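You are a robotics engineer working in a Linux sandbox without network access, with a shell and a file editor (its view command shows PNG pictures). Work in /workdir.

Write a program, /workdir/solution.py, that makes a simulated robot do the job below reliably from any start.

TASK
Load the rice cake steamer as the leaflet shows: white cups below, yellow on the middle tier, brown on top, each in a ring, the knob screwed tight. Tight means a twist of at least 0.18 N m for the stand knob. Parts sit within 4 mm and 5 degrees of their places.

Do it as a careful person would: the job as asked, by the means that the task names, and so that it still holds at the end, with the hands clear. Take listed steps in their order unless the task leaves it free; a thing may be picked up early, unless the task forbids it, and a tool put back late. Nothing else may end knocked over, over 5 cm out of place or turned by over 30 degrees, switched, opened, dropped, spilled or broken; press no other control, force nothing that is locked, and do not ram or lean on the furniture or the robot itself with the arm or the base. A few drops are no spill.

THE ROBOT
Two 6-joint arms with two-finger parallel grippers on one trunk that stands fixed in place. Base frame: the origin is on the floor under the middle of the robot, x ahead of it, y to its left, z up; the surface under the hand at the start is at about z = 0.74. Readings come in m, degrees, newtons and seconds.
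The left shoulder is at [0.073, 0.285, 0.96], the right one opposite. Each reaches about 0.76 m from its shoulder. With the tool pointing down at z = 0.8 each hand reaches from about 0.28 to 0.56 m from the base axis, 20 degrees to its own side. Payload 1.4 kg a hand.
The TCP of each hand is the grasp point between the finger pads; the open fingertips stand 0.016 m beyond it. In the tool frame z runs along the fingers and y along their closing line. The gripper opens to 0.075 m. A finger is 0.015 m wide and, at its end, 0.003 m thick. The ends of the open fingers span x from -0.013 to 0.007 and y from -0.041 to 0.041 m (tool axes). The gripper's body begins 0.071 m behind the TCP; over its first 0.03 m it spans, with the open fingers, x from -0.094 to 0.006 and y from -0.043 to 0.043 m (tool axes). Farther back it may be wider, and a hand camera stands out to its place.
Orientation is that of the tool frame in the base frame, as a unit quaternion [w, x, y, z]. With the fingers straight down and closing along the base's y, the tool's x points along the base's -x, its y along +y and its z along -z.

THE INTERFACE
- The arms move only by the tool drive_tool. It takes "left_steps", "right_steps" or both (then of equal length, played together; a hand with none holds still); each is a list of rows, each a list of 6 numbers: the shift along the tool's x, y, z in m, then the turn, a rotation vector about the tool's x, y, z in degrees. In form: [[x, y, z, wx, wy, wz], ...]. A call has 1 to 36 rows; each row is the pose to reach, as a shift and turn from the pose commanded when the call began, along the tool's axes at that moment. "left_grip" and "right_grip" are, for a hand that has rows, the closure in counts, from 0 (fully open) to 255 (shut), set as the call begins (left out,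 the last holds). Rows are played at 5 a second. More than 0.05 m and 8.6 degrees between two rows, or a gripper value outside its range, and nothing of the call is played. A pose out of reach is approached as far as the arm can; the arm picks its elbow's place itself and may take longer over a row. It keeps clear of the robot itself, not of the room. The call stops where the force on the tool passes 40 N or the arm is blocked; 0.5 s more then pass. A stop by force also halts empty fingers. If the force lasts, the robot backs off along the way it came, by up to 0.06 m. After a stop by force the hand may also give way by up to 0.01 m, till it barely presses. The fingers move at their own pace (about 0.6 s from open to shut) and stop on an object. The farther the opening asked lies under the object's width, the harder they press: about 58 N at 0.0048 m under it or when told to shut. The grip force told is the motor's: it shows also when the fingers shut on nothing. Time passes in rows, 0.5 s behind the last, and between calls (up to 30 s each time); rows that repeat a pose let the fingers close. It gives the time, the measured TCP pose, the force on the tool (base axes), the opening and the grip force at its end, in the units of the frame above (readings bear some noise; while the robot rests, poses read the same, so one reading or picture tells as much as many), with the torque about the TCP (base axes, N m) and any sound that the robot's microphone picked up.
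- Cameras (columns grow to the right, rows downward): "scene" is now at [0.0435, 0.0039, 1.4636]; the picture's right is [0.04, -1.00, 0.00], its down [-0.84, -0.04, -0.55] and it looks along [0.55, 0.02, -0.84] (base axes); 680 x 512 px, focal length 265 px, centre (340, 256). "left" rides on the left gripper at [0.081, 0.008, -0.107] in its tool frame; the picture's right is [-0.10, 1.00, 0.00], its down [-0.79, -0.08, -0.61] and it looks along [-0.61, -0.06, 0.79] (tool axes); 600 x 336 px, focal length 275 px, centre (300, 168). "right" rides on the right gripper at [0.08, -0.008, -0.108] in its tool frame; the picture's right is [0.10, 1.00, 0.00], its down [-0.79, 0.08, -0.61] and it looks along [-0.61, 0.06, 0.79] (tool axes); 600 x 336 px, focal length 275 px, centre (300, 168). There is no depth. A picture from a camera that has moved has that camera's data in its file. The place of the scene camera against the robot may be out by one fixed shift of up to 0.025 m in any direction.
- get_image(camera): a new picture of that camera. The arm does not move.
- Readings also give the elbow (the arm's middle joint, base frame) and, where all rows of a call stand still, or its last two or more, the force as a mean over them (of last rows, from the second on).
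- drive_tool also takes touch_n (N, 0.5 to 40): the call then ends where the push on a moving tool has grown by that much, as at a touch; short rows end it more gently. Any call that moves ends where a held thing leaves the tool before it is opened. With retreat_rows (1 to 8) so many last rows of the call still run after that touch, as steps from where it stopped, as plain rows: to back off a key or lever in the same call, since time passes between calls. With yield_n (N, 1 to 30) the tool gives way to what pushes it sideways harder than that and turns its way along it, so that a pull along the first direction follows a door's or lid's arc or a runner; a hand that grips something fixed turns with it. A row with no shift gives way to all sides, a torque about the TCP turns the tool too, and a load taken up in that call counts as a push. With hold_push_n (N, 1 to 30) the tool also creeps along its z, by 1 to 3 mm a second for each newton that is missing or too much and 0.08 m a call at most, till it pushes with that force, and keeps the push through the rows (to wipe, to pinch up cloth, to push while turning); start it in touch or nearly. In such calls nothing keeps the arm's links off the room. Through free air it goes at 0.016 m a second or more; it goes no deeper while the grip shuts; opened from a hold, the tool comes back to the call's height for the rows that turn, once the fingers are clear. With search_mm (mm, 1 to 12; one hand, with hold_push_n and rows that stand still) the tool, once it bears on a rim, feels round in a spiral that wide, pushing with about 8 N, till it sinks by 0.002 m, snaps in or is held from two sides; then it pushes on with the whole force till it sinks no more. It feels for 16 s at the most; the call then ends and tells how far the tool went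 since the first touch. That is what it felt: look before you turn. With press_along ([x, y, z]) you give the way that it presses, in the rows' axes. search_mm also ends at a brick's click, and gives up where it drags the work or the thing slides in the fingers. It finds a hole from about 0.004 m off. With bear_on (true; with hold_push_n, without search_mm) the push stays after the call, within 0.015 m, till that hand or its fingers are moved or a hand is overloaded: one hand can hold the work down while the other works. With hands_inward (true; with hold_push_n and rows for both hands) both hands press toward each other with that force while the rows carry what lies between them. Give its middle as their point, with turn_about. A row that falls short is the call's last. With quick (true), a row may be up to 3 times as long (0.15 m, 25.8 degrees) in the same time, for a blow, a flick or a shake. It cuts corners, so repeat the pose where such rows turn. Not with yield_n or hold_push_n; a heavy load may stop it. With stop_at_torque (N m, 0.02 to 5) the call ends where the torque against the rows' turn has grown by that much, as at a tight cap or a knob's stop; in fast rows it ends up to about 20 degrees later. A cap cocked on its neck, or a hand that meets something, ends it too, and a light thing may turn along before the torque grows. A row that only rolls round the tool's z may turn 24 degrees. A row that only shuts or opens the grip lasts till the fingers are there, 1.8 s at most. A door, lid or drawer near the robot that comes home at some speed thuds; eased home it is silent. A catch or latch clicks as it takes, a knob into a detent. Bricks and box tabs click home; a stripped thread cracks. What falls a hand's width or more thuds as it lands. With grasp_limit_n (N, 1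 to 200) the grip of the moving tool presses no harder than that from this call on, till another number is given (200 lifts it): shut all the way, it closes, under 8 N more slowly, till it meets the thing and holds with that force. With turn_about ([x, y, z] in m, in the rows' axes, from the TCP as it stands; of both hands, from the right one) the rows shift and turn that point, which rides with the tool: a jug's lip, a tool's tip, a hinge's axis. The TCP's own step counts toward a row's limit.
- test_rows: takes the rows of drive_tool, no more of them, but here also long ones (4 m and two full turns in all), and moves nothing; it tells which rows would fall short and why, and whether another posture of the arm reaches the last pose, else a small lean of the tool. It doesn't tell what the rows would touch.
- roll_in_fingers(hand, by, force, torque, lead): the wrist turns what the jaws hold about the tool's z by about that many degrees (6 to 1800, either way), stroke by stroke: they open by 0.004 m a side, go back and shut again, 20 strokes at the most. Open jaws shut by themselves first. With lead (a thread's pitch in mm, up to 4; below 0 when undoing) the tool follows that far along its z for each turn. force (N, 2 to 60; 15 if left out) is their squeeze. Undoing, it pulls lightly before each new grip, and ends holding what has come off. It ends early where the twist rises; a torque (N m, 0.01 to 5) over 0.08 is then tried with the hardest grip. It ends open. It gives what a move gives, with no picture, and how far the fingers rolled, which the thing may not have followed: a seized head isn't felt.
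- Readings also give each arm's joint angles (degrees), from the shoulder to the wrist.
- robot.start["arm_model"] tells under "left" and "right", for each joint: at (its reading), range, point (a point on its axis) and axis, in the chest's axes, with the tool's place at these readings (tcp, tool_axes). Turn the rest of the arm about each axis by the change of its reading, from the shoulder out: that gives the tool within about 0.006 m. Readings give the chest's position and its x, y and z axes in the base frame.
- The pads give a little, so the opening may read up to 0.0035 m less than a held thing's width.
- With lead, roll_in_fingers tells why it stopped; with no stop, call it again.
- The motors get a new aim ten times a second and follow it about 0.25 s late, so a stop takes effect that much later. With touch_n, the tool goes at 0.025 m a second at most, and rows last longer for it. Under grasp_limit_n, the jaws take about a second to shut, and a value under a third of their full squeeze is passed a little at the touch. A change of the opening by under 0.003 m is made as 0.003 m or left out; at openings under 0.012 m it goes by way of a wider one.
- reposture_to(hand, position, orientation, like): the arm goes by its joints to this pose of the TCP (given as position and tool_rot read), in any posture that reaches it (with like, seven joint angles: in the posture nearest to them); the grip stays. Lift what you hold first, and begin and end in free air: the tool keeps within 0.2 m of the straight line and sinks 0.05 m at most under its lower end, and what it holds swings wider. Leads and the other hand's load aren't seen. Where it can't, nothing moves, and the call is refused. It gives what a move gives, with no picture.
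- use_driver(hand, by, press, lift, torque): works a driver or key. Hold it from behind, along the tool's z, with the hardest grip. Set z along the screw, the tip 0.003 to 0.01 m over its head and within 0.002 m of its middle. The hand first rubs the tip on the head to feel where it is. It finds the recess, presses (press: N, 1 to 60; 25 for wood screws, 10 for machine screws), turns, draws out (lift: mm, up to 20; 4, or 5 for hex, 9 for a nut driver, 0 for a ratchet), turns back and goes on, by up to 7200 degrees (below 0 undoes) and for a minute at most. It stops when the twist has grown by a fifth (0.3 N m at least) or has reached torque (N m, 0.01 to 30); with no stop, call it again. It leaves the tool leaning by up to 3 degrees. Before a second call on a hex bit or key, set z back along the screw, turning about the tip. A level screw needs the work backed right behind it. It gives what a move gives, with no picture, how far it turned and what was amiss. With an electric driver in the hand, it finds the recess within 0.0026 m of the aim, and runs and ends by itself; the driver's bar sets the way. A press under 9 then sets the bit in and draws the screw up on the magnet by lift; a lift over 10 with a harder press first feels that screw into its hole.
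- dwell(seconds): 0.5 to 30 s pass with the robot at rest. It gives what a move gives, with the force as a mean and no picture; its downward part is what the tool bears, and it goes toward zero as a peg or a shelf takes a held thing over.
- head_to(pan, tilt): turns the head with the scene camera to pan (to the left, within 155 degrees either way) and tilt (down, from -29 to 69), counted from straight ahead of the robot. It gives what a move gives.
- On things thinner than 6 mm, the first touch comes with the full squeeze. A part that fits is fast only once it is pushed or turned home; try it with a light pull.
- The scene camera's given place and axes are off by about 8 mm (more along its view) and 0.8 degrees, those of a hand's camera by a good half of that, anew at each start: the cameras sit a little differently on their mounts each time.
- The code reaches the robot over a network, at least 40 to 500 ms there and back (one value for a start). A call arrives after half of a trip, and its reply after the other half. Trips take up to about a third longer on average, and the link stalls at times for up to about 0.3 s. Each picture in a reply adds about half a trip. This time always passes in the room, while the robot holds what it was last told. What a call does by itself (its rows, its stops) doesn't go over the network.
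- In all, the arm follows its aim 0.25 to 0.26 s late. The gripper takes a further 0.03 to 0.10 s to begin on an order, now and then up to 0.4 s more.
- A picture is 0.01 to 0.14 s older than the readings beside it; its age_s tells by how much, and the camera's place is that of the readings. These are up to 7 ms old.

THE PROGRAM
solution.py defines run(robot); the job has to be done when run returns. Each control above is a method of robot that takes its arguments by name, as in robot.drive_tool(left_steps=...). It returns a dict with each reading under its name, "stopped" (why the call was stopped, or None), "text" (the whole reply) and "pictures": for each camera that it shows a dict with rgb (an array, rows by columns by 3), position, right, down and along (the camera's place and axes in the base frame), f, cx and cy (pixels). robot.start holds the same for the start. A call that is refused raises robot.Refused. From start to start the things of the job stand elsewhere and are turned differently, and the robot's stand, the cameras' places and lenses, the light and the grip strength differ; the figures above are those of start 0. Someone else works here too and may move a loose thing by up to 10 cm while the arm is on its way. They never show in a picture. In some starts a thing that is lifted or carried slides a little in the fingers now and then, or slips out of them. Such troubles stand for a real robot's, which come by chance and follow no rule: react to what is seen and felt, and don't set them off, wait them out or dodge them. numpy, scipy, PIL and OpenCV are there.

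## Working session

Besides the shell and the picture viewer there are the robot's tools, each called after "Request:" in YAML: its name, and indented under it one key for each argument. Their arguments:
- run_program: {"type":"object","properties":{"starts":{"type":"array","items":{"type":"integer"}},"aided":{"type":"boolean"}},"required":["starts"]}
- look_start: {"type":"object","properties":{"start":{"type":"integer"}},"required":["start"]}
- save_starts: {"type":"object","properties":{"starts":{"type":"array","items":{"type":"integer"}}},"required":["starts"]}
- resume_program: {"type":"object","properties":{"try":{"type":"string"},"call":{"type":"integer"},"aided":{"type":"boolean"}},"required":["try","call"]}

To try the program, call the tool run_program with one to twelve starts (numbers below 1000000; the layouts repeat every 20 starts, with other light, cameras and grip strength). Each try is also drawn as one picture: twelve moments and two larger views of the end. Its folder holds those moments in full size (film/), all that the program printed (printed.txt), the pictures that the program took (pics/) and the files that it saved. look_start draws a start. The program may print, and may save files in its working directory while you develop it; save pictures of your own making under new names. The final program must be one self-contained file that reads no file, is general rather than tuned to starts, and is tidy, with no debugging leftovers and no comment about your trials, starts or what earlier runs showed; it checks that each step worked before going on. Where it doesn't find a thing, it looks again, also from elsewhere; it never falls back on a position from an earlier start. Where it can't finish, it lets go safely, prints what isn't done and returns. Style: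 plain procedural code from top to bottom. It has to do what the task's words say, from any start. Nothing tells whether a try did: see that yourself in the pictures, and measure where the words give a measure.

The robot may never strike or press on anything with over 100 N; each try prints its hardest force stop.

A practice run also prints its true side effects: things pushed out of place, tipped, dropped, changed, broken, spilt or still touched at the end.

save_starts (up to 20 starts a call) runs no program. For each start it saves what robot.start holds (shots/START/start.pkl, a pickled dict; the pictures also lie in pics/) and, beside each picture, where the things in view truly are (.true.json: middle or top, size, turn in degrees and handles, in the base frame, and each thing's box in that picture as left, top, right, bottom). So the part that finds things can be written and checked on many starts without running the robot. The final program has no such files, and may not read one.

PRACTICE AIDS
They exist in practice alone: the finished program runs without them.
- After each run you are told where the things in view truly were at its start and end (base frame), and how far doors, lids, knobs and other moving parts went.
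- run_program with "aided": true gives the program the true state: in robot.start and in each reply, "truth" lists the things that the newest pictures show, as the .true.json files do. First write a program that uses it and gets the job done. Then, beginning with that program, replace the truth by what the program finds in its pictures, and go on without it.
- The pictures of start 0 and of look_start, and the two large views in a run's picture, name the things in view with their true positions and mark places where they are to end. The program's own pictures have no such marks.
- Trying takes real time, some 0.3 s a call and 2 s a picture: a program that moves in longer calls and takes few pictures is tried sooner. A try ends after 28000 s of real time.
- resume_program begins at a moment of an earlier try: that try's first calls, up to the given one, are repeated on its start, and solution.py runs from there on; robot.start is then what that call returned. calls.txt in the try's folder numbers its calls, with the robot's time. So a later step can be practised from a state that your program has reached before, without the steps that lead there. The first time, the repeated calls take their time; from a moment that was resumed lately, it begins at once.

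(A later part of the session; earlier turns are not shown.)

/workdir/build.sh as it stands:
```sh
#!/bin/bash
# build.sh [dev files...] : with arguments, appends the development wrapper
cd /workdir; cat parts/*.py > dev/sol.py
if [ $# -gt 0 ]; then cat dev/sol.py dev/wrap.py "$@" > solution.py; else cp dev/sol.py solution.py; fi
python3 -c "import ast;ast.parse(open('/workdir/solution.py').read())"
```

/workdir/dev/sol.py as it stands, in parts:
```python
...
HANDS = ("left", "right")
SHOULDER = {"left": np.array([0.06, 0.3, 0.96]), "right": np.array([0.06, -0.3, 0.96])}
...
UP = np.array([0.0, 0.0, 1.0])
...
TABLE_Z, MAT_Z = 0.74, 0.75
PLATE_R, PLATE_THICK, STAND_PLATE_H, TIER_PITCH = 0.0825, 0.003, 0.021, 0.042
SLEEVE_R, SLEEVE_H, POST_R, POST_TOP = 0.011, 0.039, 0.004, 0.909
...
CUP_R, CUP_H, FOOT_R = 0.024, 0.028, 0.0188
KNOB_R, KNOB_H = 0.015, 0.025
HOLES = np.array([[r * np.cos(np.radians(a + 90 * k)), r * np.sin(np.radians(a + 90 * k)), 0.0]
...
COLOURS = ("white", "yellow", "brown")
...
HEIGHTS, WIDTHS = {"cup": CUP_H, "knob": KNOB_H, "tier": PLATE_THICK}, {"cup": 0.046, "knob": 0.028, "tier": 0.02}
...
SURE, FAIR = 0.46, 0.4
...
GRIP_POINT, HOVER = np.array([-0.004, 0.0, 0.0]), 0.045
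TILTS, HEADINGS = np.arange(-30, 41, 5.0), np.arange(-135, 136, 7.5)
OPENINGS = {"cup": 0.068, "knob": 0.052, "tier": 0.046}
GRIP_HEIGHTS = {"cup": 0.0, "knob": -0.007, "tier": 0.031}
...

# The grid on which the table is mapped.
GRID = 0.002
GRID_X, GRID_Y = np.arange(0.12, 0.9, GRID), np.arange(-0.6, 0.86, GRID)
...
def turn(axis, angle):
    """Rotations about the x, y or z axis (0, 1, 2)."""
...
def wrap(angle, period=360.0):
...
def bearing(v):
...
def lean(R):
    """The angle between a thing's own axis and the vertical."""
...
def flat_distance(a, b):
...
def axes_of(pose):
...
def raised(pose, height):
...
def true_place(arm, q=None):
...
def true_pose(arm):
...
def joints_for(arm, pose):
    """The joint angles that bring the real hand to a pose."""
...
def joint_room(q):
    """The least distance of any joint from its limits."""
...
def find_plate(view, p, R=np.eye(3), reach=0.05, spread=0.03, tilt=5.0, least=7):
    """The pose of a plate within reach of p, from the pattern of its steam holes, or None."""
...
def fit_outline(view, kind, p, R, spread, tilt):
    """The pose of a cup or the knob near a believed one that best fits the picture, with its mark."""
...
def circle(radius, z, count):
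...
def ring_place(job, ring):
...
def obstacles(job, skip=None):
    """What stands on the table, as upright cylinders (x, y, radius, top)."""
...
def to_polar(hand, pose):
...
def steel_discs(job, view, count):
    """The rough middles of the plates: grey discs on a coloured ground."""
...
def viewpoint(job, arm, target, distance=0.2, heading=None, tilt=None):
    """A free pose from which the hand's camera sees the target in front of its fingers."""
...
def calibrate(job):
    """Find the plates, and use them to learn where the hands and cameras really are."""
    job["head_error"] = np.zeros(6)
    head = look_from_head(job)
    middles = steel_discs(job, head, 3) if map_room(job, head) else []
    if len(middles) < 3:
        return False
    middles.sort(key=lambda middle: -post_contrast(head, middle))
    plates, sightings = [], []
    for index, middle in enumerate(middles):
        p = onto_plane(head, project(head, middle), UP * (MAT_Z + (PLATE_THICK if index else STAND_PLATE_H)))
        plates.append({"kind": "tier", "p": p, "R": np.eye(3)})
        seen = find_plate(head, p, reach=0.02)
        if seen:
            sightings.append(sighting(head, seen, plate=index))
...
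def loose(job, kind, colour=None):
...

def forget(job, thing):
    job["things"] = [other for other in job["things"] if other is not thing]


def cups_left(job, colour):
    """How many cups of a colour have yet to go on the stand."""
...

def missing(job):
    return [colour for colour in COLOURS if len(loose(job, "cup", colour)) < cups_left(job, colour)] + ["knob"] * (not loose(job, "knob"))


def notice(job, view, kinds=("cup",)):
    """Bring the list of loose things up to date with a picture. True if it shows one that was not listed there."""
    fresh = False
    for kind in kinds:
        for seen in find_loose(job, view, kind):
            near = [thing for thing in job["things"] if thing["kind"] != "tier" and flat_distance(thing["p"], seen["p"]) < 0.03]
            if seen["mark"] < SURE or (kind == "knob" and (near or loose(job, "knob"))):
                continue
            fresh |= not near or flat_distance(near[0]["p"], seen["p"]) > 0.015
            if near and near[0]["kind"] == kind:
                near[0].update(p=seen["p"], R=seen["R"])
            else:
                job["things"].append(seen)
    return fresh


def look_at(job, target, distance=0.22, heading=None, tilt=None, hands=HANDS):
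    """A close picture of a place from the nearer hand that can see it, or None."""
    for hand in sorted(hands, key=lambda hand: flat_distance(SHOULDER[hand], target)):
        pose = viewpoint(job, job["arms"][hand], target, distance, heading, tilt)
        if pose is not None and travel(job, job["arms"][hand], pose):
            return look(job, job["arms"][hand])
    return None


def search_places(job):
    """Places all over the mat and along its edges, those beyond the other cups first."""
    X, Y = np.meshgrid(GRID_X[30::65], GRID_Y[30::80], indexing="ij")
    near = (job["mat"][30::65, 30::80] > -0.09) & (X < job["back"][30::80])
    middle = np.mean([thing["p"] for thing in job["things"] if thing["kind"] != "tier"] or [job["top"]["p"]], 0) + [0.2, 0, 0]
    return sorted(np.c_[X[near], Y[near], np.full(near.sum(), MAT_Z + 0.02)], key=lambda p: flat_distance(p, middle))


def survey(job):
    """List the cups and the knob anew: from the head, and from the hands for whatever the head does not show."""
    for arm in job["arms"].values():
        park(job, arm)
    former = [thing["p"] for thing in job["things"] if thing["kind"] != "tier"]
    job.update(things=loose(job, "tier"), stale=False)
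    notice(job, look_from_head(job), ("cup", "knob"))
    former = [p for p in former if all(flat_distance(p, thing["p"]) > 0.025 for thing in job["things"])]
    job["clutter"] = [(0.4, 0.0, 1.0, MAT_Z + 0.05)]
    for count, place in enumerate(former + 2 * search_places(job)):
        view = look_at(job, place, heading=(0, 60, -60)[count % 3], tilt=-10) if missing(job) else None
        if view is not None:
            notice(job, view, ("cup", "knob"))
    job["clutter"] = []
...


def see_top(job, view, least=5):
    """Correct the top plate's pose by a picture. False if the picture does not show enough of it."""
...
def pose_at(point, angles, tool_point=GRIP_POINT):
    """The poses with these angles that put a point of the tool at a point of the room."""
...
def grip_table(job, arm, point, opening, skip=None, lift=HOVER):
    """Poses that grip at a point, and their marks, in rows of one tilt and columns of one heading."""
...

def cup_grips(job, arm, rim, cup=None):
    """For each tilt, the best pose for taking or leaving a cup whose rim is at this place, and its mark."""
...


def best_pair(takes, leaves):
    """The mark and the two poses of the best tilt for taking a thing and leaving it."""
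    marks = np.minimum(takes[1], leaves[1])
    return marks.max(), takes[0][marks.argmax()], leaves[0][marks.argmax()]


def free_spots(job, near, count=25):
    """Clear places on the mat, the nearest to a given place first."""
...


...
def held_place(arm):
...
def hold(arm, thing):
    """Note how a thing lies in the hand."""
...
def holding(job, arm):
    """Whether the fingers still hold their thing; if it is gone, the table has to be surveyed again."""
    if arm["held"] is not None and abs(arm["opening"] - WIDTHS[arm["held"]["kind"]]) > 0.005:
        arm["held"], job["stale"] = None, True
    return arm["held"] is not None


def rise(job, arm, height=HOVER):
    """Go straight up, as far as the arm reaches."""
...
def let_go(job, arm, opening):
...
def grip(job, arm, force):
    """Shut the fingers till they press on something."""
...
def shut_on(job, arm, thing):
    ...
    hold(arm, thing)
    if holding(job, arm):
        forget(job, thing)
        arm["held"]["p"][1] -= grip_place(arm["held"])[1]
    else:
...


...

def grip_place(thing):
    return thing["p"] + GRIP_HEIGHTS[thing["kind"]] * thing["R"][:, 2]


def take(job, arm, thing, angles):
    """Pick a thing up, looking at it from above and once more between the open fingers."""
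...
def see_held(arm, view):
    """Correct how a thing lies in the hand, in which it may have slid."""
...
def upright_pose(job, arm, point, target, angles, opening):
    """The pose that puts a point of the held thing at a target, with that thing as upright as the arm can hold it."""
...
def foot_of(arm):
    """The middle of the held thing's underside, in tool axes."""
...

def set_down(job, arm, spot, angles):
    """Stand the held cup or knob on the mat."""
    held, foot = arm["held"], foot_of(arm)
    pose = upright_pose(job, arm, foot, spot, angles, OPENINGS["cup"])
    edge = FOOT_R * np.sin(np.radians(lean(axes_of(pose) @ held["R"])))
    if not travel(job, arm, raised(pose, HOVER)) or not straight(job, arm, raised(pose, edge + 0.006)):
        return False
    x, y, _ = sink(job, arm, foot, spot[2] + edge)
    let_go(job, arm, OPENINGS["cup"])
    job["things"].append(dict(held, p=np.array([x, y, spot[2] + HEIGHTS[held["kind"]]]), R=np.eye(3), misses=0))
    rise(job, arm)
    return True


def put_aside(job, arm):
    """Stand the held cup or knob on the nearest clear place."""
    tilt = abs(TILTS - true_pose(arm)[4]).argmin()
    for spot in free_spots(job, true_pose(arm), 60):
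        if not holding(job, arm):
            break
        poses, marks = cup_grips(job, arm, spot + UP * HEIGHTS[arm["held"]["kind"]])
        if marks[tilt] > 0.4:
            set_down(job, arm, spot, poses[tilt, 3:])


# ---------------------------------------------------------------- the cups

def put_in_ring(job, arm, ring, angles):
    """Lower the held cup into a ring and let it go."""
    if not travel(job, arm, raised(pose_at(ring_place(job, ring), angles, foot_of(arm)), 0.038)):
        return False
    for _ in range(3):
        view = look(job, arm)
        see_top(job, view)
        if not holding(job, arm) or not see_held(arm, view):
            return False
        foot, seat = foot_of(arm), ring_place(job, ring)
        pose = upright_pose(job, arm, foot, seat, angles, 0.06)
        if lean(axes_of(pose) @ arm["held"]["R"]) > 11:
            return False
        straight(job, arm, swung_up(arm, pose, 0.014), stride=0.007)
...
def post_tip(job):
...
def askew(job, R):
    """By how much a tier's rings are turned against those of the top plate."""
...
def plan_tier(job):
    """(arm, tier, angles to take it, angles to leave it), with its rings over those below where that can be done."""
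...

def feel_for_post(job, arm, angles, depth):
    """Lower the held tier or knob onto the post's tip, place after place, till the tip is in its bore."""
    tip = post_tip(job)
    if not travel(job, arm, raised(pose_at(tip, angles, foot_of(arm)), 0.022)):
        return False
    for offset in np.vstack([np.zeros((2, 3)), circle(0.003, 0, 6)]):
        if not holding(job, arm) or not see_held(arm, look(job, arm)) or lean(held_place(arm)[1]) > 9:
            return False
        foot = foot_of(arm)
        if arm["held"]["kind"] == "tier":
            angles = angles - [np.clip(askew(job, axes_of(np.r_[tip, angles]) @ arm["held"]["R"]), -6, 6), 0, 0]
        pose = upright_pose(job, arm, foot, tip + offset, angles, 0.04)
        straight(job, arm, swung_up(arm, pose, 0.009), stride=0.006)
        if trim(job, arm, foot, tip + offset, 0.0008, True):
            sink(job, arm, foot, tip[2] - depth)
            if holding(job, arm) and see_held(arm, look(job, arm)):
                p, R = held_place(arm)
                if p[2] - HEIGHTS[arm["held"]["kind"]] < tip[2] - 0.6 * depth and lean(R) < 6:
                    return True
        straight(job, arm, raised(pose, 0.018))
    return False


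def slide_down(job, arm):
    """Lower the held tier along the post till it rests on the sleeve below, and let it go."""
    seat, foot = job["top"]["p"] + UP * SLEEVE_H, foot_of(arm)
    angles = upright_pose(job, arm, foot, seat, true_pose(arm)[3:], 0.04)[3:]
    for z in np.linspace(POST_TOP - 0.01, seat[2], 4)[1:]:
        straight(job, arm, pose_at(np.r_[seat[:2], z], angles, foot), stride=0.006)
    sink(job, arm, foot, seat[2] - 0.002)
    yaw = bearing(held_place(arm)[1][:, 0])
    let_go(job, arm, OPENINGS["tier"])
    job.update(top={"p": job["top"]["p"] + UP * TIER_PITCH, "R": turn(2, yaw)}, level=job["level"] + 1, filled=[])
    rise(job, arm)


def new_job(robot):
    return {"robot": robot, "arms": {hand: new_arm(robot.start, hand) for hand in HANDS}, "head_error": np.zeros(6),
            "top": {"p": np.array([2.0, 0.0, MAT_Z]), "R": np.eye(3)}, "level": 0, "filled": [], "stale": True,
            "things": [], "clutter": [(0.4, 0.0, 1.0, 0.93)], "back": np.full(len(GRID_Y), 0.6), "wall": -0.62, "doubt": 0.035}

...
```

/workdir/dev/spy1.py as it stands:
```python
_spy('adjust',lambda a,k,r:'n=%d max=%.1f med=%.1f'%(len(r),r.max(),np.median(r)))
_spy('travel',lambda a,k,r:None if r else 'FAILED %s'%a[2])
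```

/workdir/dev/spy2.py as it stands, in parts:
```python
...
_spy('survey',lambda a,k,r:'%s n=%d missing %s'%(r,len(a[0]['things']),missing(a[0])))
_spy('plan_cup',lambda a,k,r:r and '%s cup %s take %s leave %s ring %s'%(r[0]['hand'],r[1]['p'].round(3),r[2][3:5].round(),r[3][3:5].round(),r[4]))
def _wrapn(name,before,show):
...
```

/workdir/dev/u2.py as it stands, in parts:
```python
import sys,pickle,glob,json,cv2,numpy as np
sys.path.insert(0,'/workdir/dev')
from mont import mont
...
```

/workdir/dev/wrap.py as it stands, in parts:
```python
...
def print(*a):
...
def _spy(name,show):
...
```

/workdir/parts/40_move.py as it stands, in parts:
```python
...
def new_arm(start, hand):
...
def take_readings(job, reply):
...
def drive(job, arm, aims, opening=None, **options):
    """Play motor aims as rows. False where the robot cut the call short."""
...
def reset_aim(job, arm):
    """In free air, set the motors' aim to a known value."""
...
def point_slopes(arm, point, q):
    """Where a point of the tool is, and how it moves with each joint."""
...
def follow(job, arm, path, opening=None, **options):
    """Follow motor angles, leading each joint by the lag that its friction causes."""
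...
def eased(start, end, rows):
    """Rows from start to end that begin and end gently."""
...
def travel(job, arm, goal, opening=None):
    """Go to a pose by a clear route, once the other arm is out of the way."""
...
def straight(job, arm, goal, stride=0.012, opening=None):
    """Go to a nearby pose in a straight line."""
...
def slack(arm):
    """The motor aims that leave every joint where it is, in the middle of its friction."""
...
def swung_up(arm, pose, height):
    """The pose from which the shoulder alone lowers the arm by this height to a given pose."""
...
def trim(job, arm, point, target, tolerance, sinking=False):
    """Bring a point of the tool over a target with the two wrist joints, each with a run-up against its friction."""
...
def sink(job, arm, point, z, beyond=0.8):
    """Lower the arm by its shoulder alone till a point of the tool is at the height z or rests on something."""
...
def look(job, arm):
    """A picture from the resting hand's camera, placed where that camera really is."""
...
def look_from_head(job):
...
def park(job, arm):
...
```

```bash
cd /workdir; cat > dev/ed.py <<'E'
def sub(f,a,b):
    f='/workdir/parts/'+f+'.py' if '/' not in f else f
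    s=open(f).read();assert s.count(a)==1,(f,a,s.count(a));open(f,'w').write(s.replace(a,b))
def cut(f,a,b,new):
    """replace from a up to (not including) b; b=None: to the end"""
    f='/workdir/parts/'+f+'.py';s=open(f).read();assert s.count(a)==1,(f,a,s.count(a));i=s.index(a)
    j=len(s) if b is None else s.index(b,i+1);open(f,'w').write(s[:i]+new+s[j:])
E
python3 - <<'E'
import sys;sys.path.insert(0,'/workdir/dev')
from ed import *
sub('00_head','KNOB_R, KNOB_H = 0.015, 0.025','KNOB_R, KNOB_H, KNOB_LEAD_IN, THREAD_PITCH = 0.015, 0.025, 0.0075, 0.00125')
sub('00_head','\n# The grid on','''
# The knob's last twist (N m, as read with the joints' friction in it) and the push that keeps the stand from spinning (N).
TWIST_AIM, TWIST_ENOUGH, TWIST_PRESS = 0.44, 0.33, 20

# The grid on''')
sub('50_calib','''    job["head_error"] = np.zeros(6)
''','''    job["head_error"] = np.zeros(6)
    for arm in job["arms"].values():
        park(job, arm)
        arm.update(errors=np.zeros(13), mount=arm["told_mount"])
''')
cut('55_find','def missing(job):','def notice(','''def missing(job):
    """What has yet to go on the stand and is not listed on the table."""
    cups = [colour for colour in COLOURS if len(loose(job, "cup", colour)) < cups_left(job, colour)]
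    return cups + ["knob"] * (not loose(job, "knob")) + ["tier"] * (len(loose(job, "tier")) < 2 - job["level"])


''')
cut('55_find','def look_at(','def search_places','''def notice_tier(job, view, place):
    """List a tier that a close picture shows near a place, unless it is listed already."""
    for reach in (0.04, 0.11):
        seen = find_plate(view, np.r_[place[:2], MAT_Z], reach=reach, spread=[0.05, 0.05, 0.01], least=9)
        if seen and seen["p"][2] < MAT_Z + 0.015 and all(flat_distance(seen["p"], plate["p"]) > 0.1 for plate in [job["top"]] + loose(job, "tier")):
            job["things"].append({"kind": "tier", "p": seen["p"], "R": seen["R"]})


def look_at(job, target, distance=0.22, heading=None, tilt=None):
    """A close picture of a place from the nearer hand that can see it, or None."""
    for hand in sorted(HANDS, key=lambda hand: flat_distance(SHOULDER[hand], target)):
        pose = viewpoint(job, job["arms"][hand], target, distance, heading, tilt)
        if pose is not None and travel(job, job["arms"][hand], pose):
            return look(job, job["arms"][hand])
    return None


''')
cut('55_find','def survey(job):',None,'''def see_top(job, view):
    """Correct the top plate's pose by a picture. False if the picture does not show enough of it."""
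    top = job["top"]
    for reach, spread, holes in ((0.012, 0.003, 5), (0.11, 0.03, 9)):
        seen = find_plate(view, top["p"], top["R"], reach, [spread, spread, 0.0015], 0.7, holes)
        if seen and abs(seen["p"][2] - top["p"][2]) < 0.006 and (seen["holes"] >= 9 or abs(bearing((top["R"].T @ seen["R"])[:, 0])) < 3):
            top.update(p=seen["p"], R=turn(2, bearing(seen["R"][:, 0])))
            return True
    return False


def find_stand(job, arm):
    """Look for the stand from high up all round its last place, without tilting what the hand holds."""
    heading, tilt, side = to_polar(arm["hand"], true_pose(arm))[3:] if arm["held"] else np.zeros(3)
    places = np.r_[job["top"]["p"][:2], 0.975] + np.vstack([circle(0.09, 0, 5), circle(0.19, 0, 7)])
    poses = [np.r_[p, bearing(p - SHOULDER[arm["hand"]]) + heading, tilt, side] for p in places]
    poses.sort(key=lambda pose: flat_distance(pose[:3] + axes_of(pose) @ [-0.08, 0, 0.16], job["top"]["p"]))
    found, clutter = False, job["clutter"]
    job["clutter"] = clutter + [(*job["top"]["p"][:2], 0.11, POST_TOP)]
    for pose in poses:
        if not found and joint_room(joints_for(arm, pose)) > 2 and travel(job, arm, pose):
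            found = see_top(job, look(job, arm))
    job["clutter"] = clutter
    return found


def survey(job):
    """List the loose things anew: from the head, and from the hands for whatever the head does not show."""
    for arm in job["arms"].values():
        park(job, arm)
    head = look_from_head(job)
    if job["surveys"] and not see_top(job, head):
        find_stand(job, job["arms"][min(HANDS, key=lambda hand: flat_distance(SHOULDER[hand], job["top"]["p"]))])
    discs = [p for p in steel_discs(job, head, 3) if flat_distance(p, job["top"]["p"]) > 0.13]
    former = [thing["p"] for thing in job["things"]]
    job.update(things=[tier for tier in loose(job, "tier") if any(flat_distance(p, tier["p"]) < 0.02 for p in discs)],
               stale=False, surveys=job["surveys"] + 1, clutter=[(0.4, 0.0, 1.0, MAT_Z + 0.05)])
    notice(job, head, ("cup", "knob"))
    likely = [p for p in discs * ("tier" in missing(job)) + former if all(flat_distance(p, thing["p"]) > 0.025 for thing in job["things"])]
    for count, place in enumerate(likely + 2 * search_places(job), job["surveys"]):
        view = look_at(job, place, heading=(-60, 0, 60)[count % 3], tilt=-10) if missing(job) else None
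        if view is not None:
            if "tier" in missing(job):
                notice_tier(job, view, place)
            notice(job, view, ("cup", "knob"))
    job["clutter"] = []
    return not missing(job)


''')
cut('60_plan','def cup_grips(','def best_pair','''def best_grips(job, arm, point, kind, thing=None, lift=HOVER):
    """For each tilt, the best pose for taking or leaving a thing that is gripped at this point, and its mark."""
    poses, marks = grip_table(job, arm, point, OPENINGS[kind], thing, lift)
    if thing is not None:
        marks = np.minimum(marks, 2.2 - 10 * abs(axes_of(poses)[..., 1] @ thing["R"][:, 2]))
    return poses[np.arange(len(TILTS)), marks.argmax(1)], marks.max(1)


def grip_place(thing):
    return thing["p"] + GRIP_HEIGHTS[thing["kind"]] * thing["R"][:, 2]


def standing_grip(kind, spot):
    """Where a thing is gripped that stands upright on a spot."""
    return spot + UP * (HEIGHTS[kind] + GRIP_HEIGHTS[kind])


''')
cut('60_plan','def best_pair(','def free_spots','''def best_pair(takes, leaves):
    """The mark of the best tilt for taking a thing and leaving it, and the angles for both."""
    marks = np.minimum(takes[1], leaves[1])
    return marks.max(), takes[0][marks.argmax(), 3:], leaves[0][marks.argmax(), 3:]


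''')
cut('60_plan','def free_spots(',None,'''def free_spots(job, near, radius, count):
    """Clear places of some radius on the mat, the nearest to a given place first."""
    X, Y = np.meshgrid(GRID_X[::12], GRID_Y[::12], indexing="ij")
    room = job["mat"][::12, ::12] - 0.012
    for x, y, size, _ in obstacles(job):
        room = np.minimum(room, np.hypot(X - x, Y - y) - size - 0.02)
    spots = np.c_[X[room > radius], Y[room > radius], np.full((room > radius).sum(), MAT_Z)]
    return sorted(spots, key=lambda spot: flat_distance(spot, near))[:count]


def plan_move(job, things, seats):
    """The best move of one of these things to one of the seats {name: place}, or to a stop on the mat, or None.

    It is (arm, thing, angles to take it, angles to leave it, the seat's name or None, the place).
    """
    if not things:
        return None
    kind, arms = things[0]["kind"], job["arms"]
    takes = {(hand, i): best_grips(job, arms[hand], grip_place(thing), kind, thing) for hand in HANDS for i, thing in enumerate(things)}
    leaves = {(hand, name): best_grips(job, arms[hand], standing_grip(kind, seat), kind, lift=0.035) for hand in HANDS for name, seat in seats.items()}
    ease = {name: max(leaves[hand, name][1].max() for hand in HANDS) for name in seats}
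    options = []
    for (hand, i), take in takes.items():
        for name, seat in seats.items():
            mark, first, last = best_pair(take, leaves[hand, name])
            if mark > max(0.1, min(0.45, 0.8 * ease[name], 0.8 * max(takes[h, i][1].max() for h in HANDS))) and lean(things[i]["R"]) < 14:
                options.append((mark - 1.5 * ease[name] - 0.5 * things[i].get("misses", 0), (arms[hand], things[i], first, last, name, seat)))
    for spot in [] if options else free_spots(job, np.array([0.42, 0.02]), CUP_R, 40):
        there = {hand: best_grips(job, arms[hand], standing_grip(kind, spot), kind) for hand in HANDS}
        onward = max(best_pair(there[hand], leave)[0] for (hand, _), leave in leaves.items())
        for (hand, i), take in takes.items():
            mark, first, last = best_pair(take, there[hand])
            if min(mark, onward) > 0:
                options.append((min(mark, onward) + 0.2 * (mark + onward) - 0.3 * things[i].get("misses", 0), (arms[hand], things[i], first, last, None, spot)))
        if options and max(option[0] for option in options) > 0.95:
            break
    return max(options, key=lambda option: option[0])[1] if options else None


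''')
cut('70_cups','def grip_place(thing):','def take(','')
sub('70_cups','''        arm["held"], job["stale"] = None, True
''','''        job["things"].append(dict(arm["held"], p=np.r_[held_place(arm)[0][:2], MAT_Z + HEIGHTS[arm["held"]["kind"]]], R=np.eye(3)))
        arm["held"], job["stale"] = None, True
''')
sub('70_cups','''    if holding(job, arm):
        forget(job, thing)
        arm["held"]["p"][1]''','''    forget(job, thing)
    if holding(job, arm):
        arm["held"]["p"][1]''')
cut('70_cups','def set_down(',None,'''def set_down(job, arm, spot, angles):
    """Stand the held thing on the mat."""
    held, foot = arm["held"], foot_of(arm)
    pose = upright_pose(job, arm, foot, spot, angles, OPENINGS[held["kind"]])
    R = axes_of(pose) @ held["R"]
    edge = (PLATE_R if held["kind"] == "tier" else FOOT_R) * np.sin(np.radians(lean(R)))
    if not travel(job, arm, raised(pose, HOVER)) or not straight(job, arm, raised(pose, edge + 0.006)) or not holding(job, arm):
        return False
    x, y, _ = sink(job, arm, foot, spot[2] + edge)
    let_go(job, arm, OPENINGS[held["kind"]])
    job["things"].append(dict(held, p=np.array([x, y, spot[2] + HEIGHTS[held["kind"]]]), R=turn(2, bearing(R[:, 0])), misses=0))
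    rise(job, arm)
    return True


def put_aside(job, arm):
    """Stand whatever the hand holds on the nearest clear place."""
    if not holding(job, arm):
        return
    kind, tilt = arm["held"]["kind"], abs(TILTS - true_pose(arm)[4]).argmin()
    for least in (0.4, 0):
        for spot in free_spots(job, true_pose(arm), PLATE_R if kind == "tier" else CUP_R, 80):
            if holding(job, arm):
                poses, marks = best_grips(job, arm, standing_grip(kind, spot), kind)
                if marks[tilt] > least:
                    set_down(job, arm, spot, poses[tilt, 3:])


def fetch(job, kind, colour, seats):
    """Take a cup or the knob for one of the seats, by way of a stop on the mat where need be.

    Gives the arm that holds it, the seat's name and the angles to leave it, or None.
    """
    idle = 0
    for _ in range(10):
        if job["stale"]:
            survey(job)
        plan = plan_move(job, loose(job, kind, colour), seats(job))
        if plan is None:
            job["stale"], idle = True, idle + 1
            if idle == 2:
                return None
            continue
        arm, thing, first, last, name, place = plan
        if take(job, arm, thing, first):
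            if name is not None:
                return arm, name, last
            set_down(job, arm, place, last)
            put_aside(job, arm)
    return None


# ---------------------------------------------------------------- the cups

def free_rings(job):
    return {ring: ring_place(job, ring) for ring in range(4) if ring not in job["filled"]}


def put_in_ring(job, arm, ring, angles):
    """Lower the held cup into a ring and let it go."""
    if not travel(job, arm, raised(pose_at(ring_place(job, ring), angles, foot_of(arm)), 0.038)):
        return False
    for _ in range(3):
        view, expected = look(job, arm), ring_place(job, ring)
        if not holding(job, arm) or not see_held(arm, view):
            return False
        if not see_top(job, view):
            find_stand(job, arm)
            return False
        foot, seat = foot_of(arm), ring_place(job, ring)
        pose = upright_pose(job, arm, foot, seat, angles, 0.06)
        if flat_distance(seat, expected) > 0.01 or lean(axes_of(pose) @ arm["held"]["R"]) > 11:
            return False
        straight(job, arm, swung_up(arm, pose, 0.014), stride=0.007)
        if point_slopes(arm, foot, arm["q"])[0][2] > seat[2] + 0.007 and trim(job, arm, foot, seat + UP * 0.0035, 0.001, True):
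            end = sink(job, arm, foot, seat[2])
            if holding(job, arm) and flat_distance(end, seat) < 0.0035 and end[2] < seat[2] + 0.008:
                let_go(job, arm, 0.062)
                job["filled"].append(ring)
                rise(job, arm)
                return True
        rise(job, arm, 0.025)
    return False


def other_ring(job, arm):
    """The best free ring for the held cup at the hand's tilt, with the angles to leave it there, or None."""
    tilt = abs(TILTS - true_pose(arm)[4]).argmin()
    grips = {ring: best_grips(job, arm, seat + UP * CUP_H, "cup", lift=0.035) for ring, seat in free_rings(job).items()}
    ring = max(grips, key=lambda ring: grips[ring][1][tilt])
    return (ring, grips[ring][0][tilt, 3:]) if grips[ring][1][tilt] > 0.3 else None


def check_ring(job, view, ring):
    """Whether a picture shows a cup flat in this ring; None where it cannot tell. A perched cup counts as loose again."""
    rim = ring_place(job, ring) + UP * CUP_H
    sight = view["p"] - rim
    cup = fit_outline(view, "cup", rim + UP * 0.001, np.eye(3), 0.003, 8)
    if cup["mark"] < FAIR or sight[2] > 0.87 * np.linalg.norm(sight):
        return None
    if lean(cup["R"]) < 4.5 and flat_distance(cup["p"], rim) < 0.005:
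        return True
    job["filled"].remove(ring)
    job["things"].append(dict(cup, colour=COLOURS[job["level"]]))
    return False


def confirm_rings(job, rings, view=None):
    """Look at these rings, from one side after the other, till it is clear for each whether its cup sits in it."""
    for heading in (0, 50, -50, 90, -90):
        if rings and view is None:
            view = look_at(job, np.mean([ring_place(job, ring) for ring in rings], 0) + UP * CUP_H, 0.2, heading, 15)
        if view is not None:
            see_top(job, view)
            rings, view = [ring for ring in rings if check_ring(job, view, ring) is None], None
    if rings:
        job.update(filled=[ring for ring in job["filled"] if ring not in rings], stale=True)


def fill_rings(job):
    """Put the four cups of this level's colour into its rings, and look over them all at the end."""
    for _ in range(14):
        fetched = fetch(job, "cup", COLOURS[job["level"]], free_rings)
        if fetched is None:
            return False
        arm, ring, angles = fetched
        if not put_in_ring(job, arm, ring, angles) and holding(job, arm):
            ring, angles = other_ring(job, arm) or (None, None)
            if ring is not None:
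                put_in_ring(job, arm, ring, angles)
        if ring in job["filled"]:
            confirm_rings(job, [ring], look(job, arm))
        put_aside(job, arm)
        if len(job["filled"]) == 4:
            confirm_rings(job, list(job["filled"]))
        if len(job["filled"]) == 4:
            return True
    return False


''')
cut('75_tiers','def feel_for_post(',None,'''def feel_for_post(job, arm, angles, depth):
    """Lower the held tier or knob onto the post's tip, place after place, till the tip is in its bore."""
    kind, tip = arm["held"]["kind"], post_tip(job)
    if not travel(job, arm, raised(pose_at(tip, angles, foot_of(arm)), 0.022)):
        return False
    for offset in np.vstack([np.zeros((2, 3)), circle(0.0027, 0, 6)]):
        view = look(job, arm)
        if not holding(job, arm) or not see_held(arm, view):
            return False
        if kind == "tier":
            angles = angles - [np.clip(askew(job, axes_of(np.r_[tip, angles]) @ arm["held"]["R"]), -6, 6), 0, 0]
        elif not see_top(job, view) or flat_distance(post_tip(job), tip) > 0.01:
            return False
        foot, tip = foot_of(arm), post_tip(job)
        pose = upright_pose(job, arm, foot, tip + offset, angles, 0.04)
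        if lean(axes_of(pose) @ arm["held"]["R"]) > 5:
            return False
        straight(job, arm, swung_up(arm, pose, 0.009), stride=0.006)
        if trim(job, arm, foot, tip + offset, 0.0008, True):
            sink(job, arm, foot, tip[2] - depth)
            if holding(job, arm) and see_held(arm, look(job, arm)):
                p, R = held_place(arm)
                if p[2] - HEIGHTS[kind] < tip[2] - 0.6 * depth and lean(R) < 6:
                    return True
        straight(job, arm, raised(pose, 0.018))
    return False


def put_on_post(job, arm, angles, depth):
    """Bring the held tier or knob onto the post, looking for the stand again where that fails."""
    relative = angles[0] - bearing(job["top"]["p"] - SHOULDER[arm["hand"]])
    for _ in range(3):
        if feel_for_post(job, arm, angles, depth):
            return True
        if not holding(job, arm) or not find_stand(job, arm) or not holding(job, arm):
            break
        angles = np.r_[bearing(job["top"]["p"] - SHOULDER[arm["hand"]]) + relative, angles[1:]]
    put_aside(job, arm)
    return False


def slide_down(job, arm):
    """Lower the held tier along the post till it rests on the sleeve below, let it go and look at it."""
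    seat, foot = job["top"]["p"] + UP * SLEEVE_H, foot_of(arm)
    angles = upright_pose(job, arm, foot, seat, true_pose(arm)[3:], 0.04)[3:]
    for z in np.linspace(POST_TOP - 0.01, seat[2], 4)[1:]:
        straight(job, arm, pose_at(np.r_[seat[:2], z], angles, foot), stride=0.006)
    sink(job, arm, foot, seat[2] - 0.002)
    yaw = bearing(held_place(arm)[1][:, 0])
    let_go(job, arm, OPENINGS["tier"])
    job.update(top={"p": job["top"]["p"] + UP * TIER_PITCH, "R": turn(2, yaw)}, level=job["level"] + 1, filled=[])
    rise(job, arm)
    return see_top(job, look(job, arm)) or find_stand(job, arm)


def add_tier(job):
    """Put a tier on the post, over the cups that are there."""
    for _ in range(8):
        if job["stale"]:
            survey(job)
        plan = plan_tier(job)
        if plan is None:
            job["stale"] = True
            continue
        arm, tier, first, last = plan
        if take(job, arm, tier, first) and put_on_post(job, arm, last, 0.009):
            return slide_down(job, arm)
    return False


''')
open('/workdir/parts/80_knob.py','w').write('''# ---------------------------------------------------------------- the knob

def knob_grip(job, turned):
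    """Where the knob is gripped on the post after it has been turned by some angle."""
    foot = max(POST_TOP - KNOB_LEAD_IN - THREAD_PITCH * turned / 360, job["top"]["p"][2] + SLEEVE_H)
    return standing_grip("knob", np.r_[job["top"]["p"][:2], foot])


def plan_stroke(job, arm):
    """The hand's angles at the start and at the end of the best clockwise stroke, or None."""
    poses, marks = grip_table(job, arm, knob_grip(job, 0), OPENINGS["knob"], lift=0.008)
    strokes = []
    for row, fit in zip(poses, (marks > 0.4) & (abs(HEADINGS) <= 70)):
        labels, count = ndimage.label(fit)
        strokes += [row[labels == label][[-1, 0], 3:] for label in range(1, count + 1)]
    strokes = [(first, last) for first, last in strokes if first[0] - last[0] > 40]
    return max(strokes, key=lambda stroke: stroke[0][0] - stroke[1][0] - abs(stroke[0][1] - 12), default=None)


def swing(job, arm, point, angles, step=7.0, **options):
    """Turn the hand about its grip point, which is to stay at a given point, to these angles."""
    start = true_pose(arm)[3:]
    end = np.r_[start[0] + wrap(angles[0] - start[0]), angles[1:]]
    path = pose_at(point, eased(start, end, int(np.linalg.norm(end - start) / step + 2.5)))
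    return follow(job, arm, joints_for(arm, path), **options)


def press(job, arm, force):
    """Change smoothly to pressing the held knob down with this force."""
    before, arm["held"]["press"] = arm["aim"], force
    drive(job, arm, list(np.linspace(before, slack(arm), 5)) + [slack(arm)])


def tighten(job, arm, first, last):
    """Bear down on the knob so that the stand cannot spin, and turn it in small steps. Gives the twist reached."""
    press(job, arm, TWIST_PRESS)
    p, R = true_place(arm)
    point, twists = np.r_[job["top"]["p"][:2], (p + R @ GRIP_POINT)[2]], [0, 0]
    for heading in np.arange(first[0] - 4, max(last[0], first[0] - 42), -3.0):
        swing(job, arm, point, np.r_[heading, first[1:]])
        twists.append(arm["reply"][arm["hand"] + "_torque"][2])
        if min(twists[-2:]) > TWIST_AIM:
            break
    press(job, arm, 0)
    return np.median(twists[-3:])


def screw_down(job, arm):
    """Turn the knob on the post, stroke by stroke, till it is tight. Gives the twist reached."""
    stroke, turned, twist, snug = plan_stroke(job, arm), 0.0, 0.0, False
    for _ in range(0 if stroke is None else 70):
        let_go(job, arm, OPENINGS["knob"])
        if not arm["aim_known"]:
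            reset_aim(job, arm)
        point = knob_grip(job, turned)
        swing(job, arm, point, stroke[0])
        drive(job, arm, [slack(arm)])
        grip(job, arm, 200)
        if abs(arm["opening"] - WIDTHS["knob"]) > 0.004:
            break
        hold(arm, {"kind": "knob", "p": point - UP * GRIP_HEIGHTS["knob"], "R": np.eye(3), "press": 4})
        if snug:
            twist = tighten(job, arm, *stroke)
            snug = twist > TWIST_ENOUGH / 2
        else:
            snug = not swing(job, arm, point, stroke[1], 6.0, stop_at_torque=0.15)
        turned += wrap(stroke[0][0] - true_pose(arm)[3])
        if twist > TWIST_ENOUGH or turned > 3600:
            break
    let_go(job, arm, OPENINGS["knob"])
    if stroke is not None:
        swing(job, arm, knob_grip(job, turned), (stroke[0] + stroke[1]) / 2)
    job["clutter"] = [(*job["top"]["p"][:2], KNOB_R, knob_grip(job, turned)[2] - GRIP_HEIGHTS["knob"])]
    rise(job, arm)
    return twist


def knob_is_home(job):
    """Whether a close picture shows the knob upright and down on the top sleeve."""
    for heading in (0, 50, -50):
        view = look_at(job, post_tip(job), 0.17, heading, 20)
        if view is not None and see_top(job, view):
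            top = job["top"]["p"] + UP * (SLEEVE_H + KNOB_H)
            knob = fit_outline(view, "knob", top + UP * 0.002, np.eye(3), [0.001, 0.001, 0.004], 3)
            if knob["mark"] > FAIR and np.linalg.norm(knob["p"] - top) < 0.004:
                return True
    return False


def fit_knob(job):
    """Put the knob on the post and screw it tight."""
    for _ in range(5):
        fetched = fetch(job, "knob", None, lambda job: {"post": post_tip(job)})
        if fetched is None:
            return False
        arm, _, angles = fetched
        if put_on_post(job, arm, angles, 0.007):
            return screw_down(job, arm) > TWIST_ENOUGH and knob_is_home(job)
    return False


''')
open('/workdir/parts/90_run.py','w').write('''# ---------------------------------------------------------------- the job

def new_job(robot):
    return {"robot": robot, "arms": {hand: new_arm(robot.start, hand) for hand in HANDS}, "head_error": np.zeros(6),
            "top": {"p": np.array([2.0, 0.0, MAT_Z]), "R": np.eye(3)}, "level": 0, "filled": [], "things": [],
            "stale": True, "surveys": 0, "clutter": [(0.4, 0.0, 1.0, 0.93)], "back": np.full(len(GRID_Y), 0.6),
            "wall": -0.62, "doubt": 0.035}


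def find_steamer(job):
    """Find the stand and the tiers, with the head turned another way at each attempt."""
    for pan, tilt in ((15, 58), (8, 55), (22, 60), (15, 52)):
        take_readings(job, job["robot"].head_to(pan=pan, tilt=tilt))
        if calibrate(job):
            return True
    return False


def run(robot):
    job = new_job(robot)
    steps = [("finding the stand and the tiers", find_steamer), ("the white cups", fill_rings),
             ("the middle tier", add_tier), ("the yellow cups", fill_rings),
             ("the top tier", add_tier), ("the brown cups", fill_rings), ("the knob", fit_knob)]
    try:
        while steps and steps[0][1](job):
            steps.pop(0)
    except robot.Refused as refusal:
        print("The robot refused a move:", refusal)
    for arm in job["arms"].values():
        put_aside(job, arm)
        park(job, arm)
    print("Not done: " + ", ".join(name for name, _ in steps) if steps else "The steamer is loaded and its knob is tight.")
''')
s=open('/workdir/dev/spy2.py').read()
s=s.replace("""_spy('plan_cup',lambda a,k,r:r and '%s cup %s take %s leave %s ring %s'%(r[0]['hand'],r[1]['p'].round(3),r[2][3:5].round(),r[3][3:5].round(),r[4]))""",
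"""_spy('plan_move',lambda a,k,r:'%s'%(r and '%s %s %s take %s leave %s ring %s'%(r[0]['hand'],r[1].get('colour') or 'knob',r[1]['p'].round(3),r[2][:2].round(),r[3][:2].round(),r[4])))
_spy('plan_tier',lambda a,k,r:'%s'%(r and '%s %s take %s leave %s'%(r[0]['hand'],r[1]['p'].round(3),r[2][:2].round(),r[3][:2].round())))
for _n in ('plan_stroke','tighten','screw_down','knob_is_home','find_stand','feel_for_post','slide_down','fill_rings','calibrate'): _spy(_n,lambda a,k,r:'%s'%(r,))""")
open('/workdir/dev/spy2.py','w').write(s)
E
./build.sh dev/spy1.py dev/spy2.py
```

```text
(no output)
```

Request:
run_program:
  starts: [36]
  aided: true

```text
start 36: the program ran to its end; ended at 3644 s after 1516 calls; force stops 0; side effects: cups white0 on the floor; picture: runs/026_start36/film.png
truly, at the start (base frame, m): steamer stand middle [0.514, 0.096, 0.829], turned -90.0 degrees; white batter cup middle [0.4, -0.21, 0.764], turned 90.0 degrees; white batter cup middle [0.399, -0.05, 0.764], turned 90.0 degrees; white batter cup middle [0.59, -0.129, 0.764], turned 90.0 degrees; white batter cup middle [0.59, -0.209, 0.764], turned 90.0 degrees; steamer tier middle [0.568, 0.296, 0.771], turned -70.0 degrees; yellow batter cup middle [0.621, -0.278, 0.764], turned 77.0 degrees; yellow batter cup middle [0.537, -0.307, 0.764], turned 8.0 degrees; yellow batter cup middle [0.495, -0.129, 0.764], turned 90.0 degrees; yellow batter cup middle [0.473, -0.199, 0.764], turned -127.0 degrees; steamer tier middle [0.417, 0.43, 0.771], turned -50.0 degrees; brown batter cup middle [0.424, -0.31, 0.764], turned -169.0 degrees; brown batter cup middle [0.494, -0.049, 0.764], turned 90.0 degrees; brown batter cup middle [0.596, -0.06, 0.764], turned -73.0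 degrees; brown batter cup middle [0.4, -0.13, 0.764], turned 90.0 degrees; stand knob middle [0.367, 0.039, 0.762], turned -167.0 degrees
truly, at the end (base frame, m): steamer stand middle [0.511, 0.097, 0.829], turned -90.0 degrees; white batter cup middle [0.465, -0.093, 0.77], turned -23.0 degrees; white batter cup middle [0.474, 0.059, 0.785], turned 67.0 degrees; white batter cup middle [0.548, 0.062, 0.785], turned -156.0 degrees; steamer tier middle [0.568, 0.296, 0.771], turned -70.0 degrees; yellow batter cup middle [0.621, -0.278, 0.764], turned 77.0 degrees; yellow batter cup middle [0.537, -0.307, 0.764], turned 8.0 degrees; yellow batter cup middle [0.496, -0.131, 0.764], turned 89.0 degrees; yellow batter cup middle [0.473, -0.199, 0.764], turned -127.0 degrees; steamer tier middle [0.417, 0.43, 0.771], turned -50.0 degrees; brown batter cup middle [0.424, -0.31, 0.764], turned -169.0 degrees; brown batter cup middle [0.494, -0.049, 0.764], turned 90.0 degrees; brown batter cup middle [0.596, -0.06, 0.764], turned -73.0 degrees; brown batter cup middle [0.425, 0.005, 0.764], turned 130.0 degrees; stand knob middle [0.367, 0.039, 0.762], turned -167.0 degrees
Not done: the white cups, the middle tier, the yellow cups, the top tier, the brown cups, the knob
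```

```bash
cd /workdir; grep -n "" runs/026_start36/debug.txt | cut -d: -f2- | cut -c1-150 | head -100
```

```text
  [40] adjust n=23 max=2.3 med=1.1 (2.9s)
  [40] calibrate True (6.5s)
  [42] notice fresh (3.7s)
  [42] survey True n=15 missing [] (3.8s)
  [42] plan_move left white [ 0.402 -0.05   0.778] take [-46.  15.] leave [-63.  15.] ring 3 (0.4s)
  [47] see_again  True 0.57 [-0.6  0.5  0.9] lean 0.4
  [50] see_again  True 0.60 [ 0.7 -0.7 -0.9] lean 0.8
  [50] trim True n=0 from [-0.5 -0.1] z 0.0 to [-0.5 -0.1]
  [54] drive_tool stopped in row 5 (left hand): the held thing left the tool; the commanded pose is now the measured one ['stopped in row 5 (left hand
  [54] travel FAILED [  0.5506   0.0653   0.8395 -63.4009  15.       0.    ] (0.2s)
  [54] put_in_ring FAILED (0.2s)
  [58] see_top True [-0.2 -0.1  0.4] -0.2
  [58] notice fresh (4.2s)
  [219] notice fresh (2.2s)
  [219] survey True n=15 missing [] (66.9s)
  [219] plan_move left white [ 0.399 -0.07   0.778] take [-63.  15.] leave [-26.  15.] ring 3 (0.5s)
  [224] see_again  False 0.21 [16.1  0.7 -0.8] lean 0.5
  [224] take FAILED (1.6s)
  [227] see_top True [-0.2 -0.1  0.3] -0.0
  [227] notice fresh (4.1s)
  [350] notice fresh (0.8s)
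  [436] survey False n=14 missing ['white'] (88.4s)
  [436] plan_move left white [ 0.397 -0.212  0.778] take [-49.  40.] leave [-22.  40.] ring 1 (0.3s)
  [440] see_again  True 0.57 [-0.2  0.2  0.2] lean 0.6
  [443] see_again  True 0.43 [ 2.3 -1.1 -0.6] lean 0.8
  [445] trim True n=2 from [-4.1  3.7] z 0.0 to [ 0.7 -0. ]
  [449] drive_tool stopped in row 8 (left hand): the held thing left the tool; the commanded pose is now the measured one ['stopped in row 8 (left han
  [449] travel FAILED [  0.4763   0.1338   0.8381 -21.7781  40.       0.    ] (0.4s)
  [449] put_in_ring FAILED (0.4s)
  [453] see_top True [-0.2  0.1  0.3] 0.1
  [453] notice fresh (4.2s)
  [508] notice fresh (2.1s)
  [532] notice fresh (2.1s)
  [569] notice fresh (1.9s)
  [613] notice fresh (1.6s)
  [670] survey False n=16 missing ['brown'] (84.8s)
  [670] plan_move left white [ 0.426 -0.112  0.779] take [-33.  15.] leave [-26.  15.] ring 3 (0.5s)
  [673] see_again  True 0.43 [-20.9 -19.5   3.5] lean 1.8
  [676] see_again  True 0.57 [-0.4 -2.7 -2.6] lean 1.2
  [677] trim True n=1 from [0.  5.6] z 0.0 to [0.2 0.7]
  [685] see_again held False 0.30 [-0.2  0.9  0.3] lean 4.2
  [685] see_again held False 0.30 [-0.4  1.   0.6] lean 4.3
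  [685] put_in_ring FAILED (0.1s)
  [688] see_again held False 0.36 [ 0.4  0.1 -0.5] lean 3.4
  [688] see_again held False 0.37 [ 0.2  0.1 -0.7] lean 3.5
  [688] put_in_ring FAILED (0.1s)
  [691] sink n=1 off [ 0.3  0.6 -0.8]
  [693] plan_move left white [ 0.382 -0.098  0.778] take [-118.   15.] leave [-26.  15.] ring 3 (0.6s)
  [694] drive_tool None ['heard: thud']
  [697] see_again  False 0.09 [-8.6  1.8  0.2] lean 7.4
  [697] take FAILED (0.8s)
  [701] see_top True [-0.1 -0.1  0.1] -0.1
  [701] notice fresh (3.1s)
  [832] notice fresh (0.4s)
  [841] notice fresh (1.6s)
  [921] survey False n=13 missing ['white'] (73.0s)
  [921] plan_move right white [ 0.586 -0.126  0.778] take [56. 40.] leave [41. 40.] ring 2 (0.2s)
  [925] see_again  True 0.60 [ 0.1  0.2 -0.2] lean 0.0
  [926] straight True off [ 5.3 -3.2  4.3] room 50.8 (0.0s)
  [929] see_again  True 0.46 [ 0.   1.5 -1.1] lean 0.6
  [930] straight True off [ 0.5 -0.5 -7.4] room 48.2 (0.0s)
  [934] see_again  True 0.45 [0.2 0.2 0.3] lean 0.6
  [935] trim True n=1 from [3.9 4. ] z 0.0 to [ 1.5 -0.3]
  [938] straight True off [-0.9  0.1 -7. ] room 46.1 (0.0s)
  [941] see_again held True 0.46 [ 0.1  0.4 -1.3] lean 1.7
  [941] see_top True [ 1.7 -1.2 -1.5] -0.0
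  [942] straight True off [ 4.9 -6.1  3.1] room 64.3 (0.0s)
  [943] trim True n=1 from [ 5.1 -5.8] z 13.6 to [0.3 0.6]
  [944] sink n=1 off [-0.3  0.2 -0.8]
  [946] straight True off [-0.4 -1.  -7.5] room 61.0 (0.0s)
  [951] see_top True [ 1.  -0.9 -0.3] -0.1
  [951] check_ring True 0.54 [-1.9 -0.7 -1.1] lean 1.8 (0.1s)
  [951] plan_move right white [ 0.6   -0.21   0.778] take [-28.  20.] leave [43. 20.] ring None (0.2s)
  [954] see_again  True 0.65 [ 0.1 -0.  -0.2] lean 1.6
  [955] straight True off [ 1.5  0.8 -6.3] room 28.6 (0.0s)
  [957] see_again  True 0.60 [1.1 0.3 0. ] lean 2.8
  [958] straight True off [ 0.3  0.3 -6.7] room 24.4 (0.0s)
  [961] see_again  True 0.59 [-0.2 -0.4  0.2] lean 2.5
  [971] trim False n=10 from [1.3 1.6] z 0.0 to [7.4 1.5]
  [972] straight True off [2.8 0.3 5.5] room -5.6 (0.0s)
  [976] see_again  True 0.59 [0.4 0.2 0.1] lean 2.8
  [976] trim True n=0 from [-0.1  2. ] z 0.0 to [-0.1  2. ]
  [979] straight True off [-0.  -0.5 -8. ] room 18.0 (0.0s)
  [982] sink n=1 off [-0.8  0.  -1.6]
  [984] plan_move left white [ 0.358 -0.028  0.778] take [-55.  15.] leave [-26.  15.] ring 3 (0.2s)
  [989] see_again  True 0.57 [-0.1  0.2  0.2] lean 0.5
  [992] see_again  True 0.73 [ 0.2 -1.5 -1.4] lean 0.3
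  [993] trim True n=1 from [-1.2  3.9] z 0.0 to [1.  0.6]
  [999] see_again held True 0.44 [ 0.6 -0.7  0.2] lean 3.5
  [999] see_top True [2.4 0.6 2.6] 0.4
  [1001] trim True n=1 from [ 1.3 -1.1] z 10.6 to [ 0.4 -0.7]
  [1002] sink n=1 off [ 4.8 -2.7  1.3]
  [1006] see_again held False 0.35 [ 0.2  0.3 -0.3] lean 8.3
  [1006] see_again held False 0.35 [ 0.2  0.3 -0.3] lean 8.2
  [1006] put_in_ring FAILED (0.4s)
  [1010] see_again held False 0.37 [-0.3  0.4  0.2] lean 8.3
  [1010] see_again held False 0.37 [ 1.3 -1.4 -1. ] lean 6.5
  [1010] put_in_ring FAILED (0.1s)
  [1013] sink n=1 off [-0.1  0.5 -0.7]
  [1015] plan_move left white [0.428 0.194 0.778] take [-16.  15.] leave [-26.  15.] ring 3 (0.2s)
```

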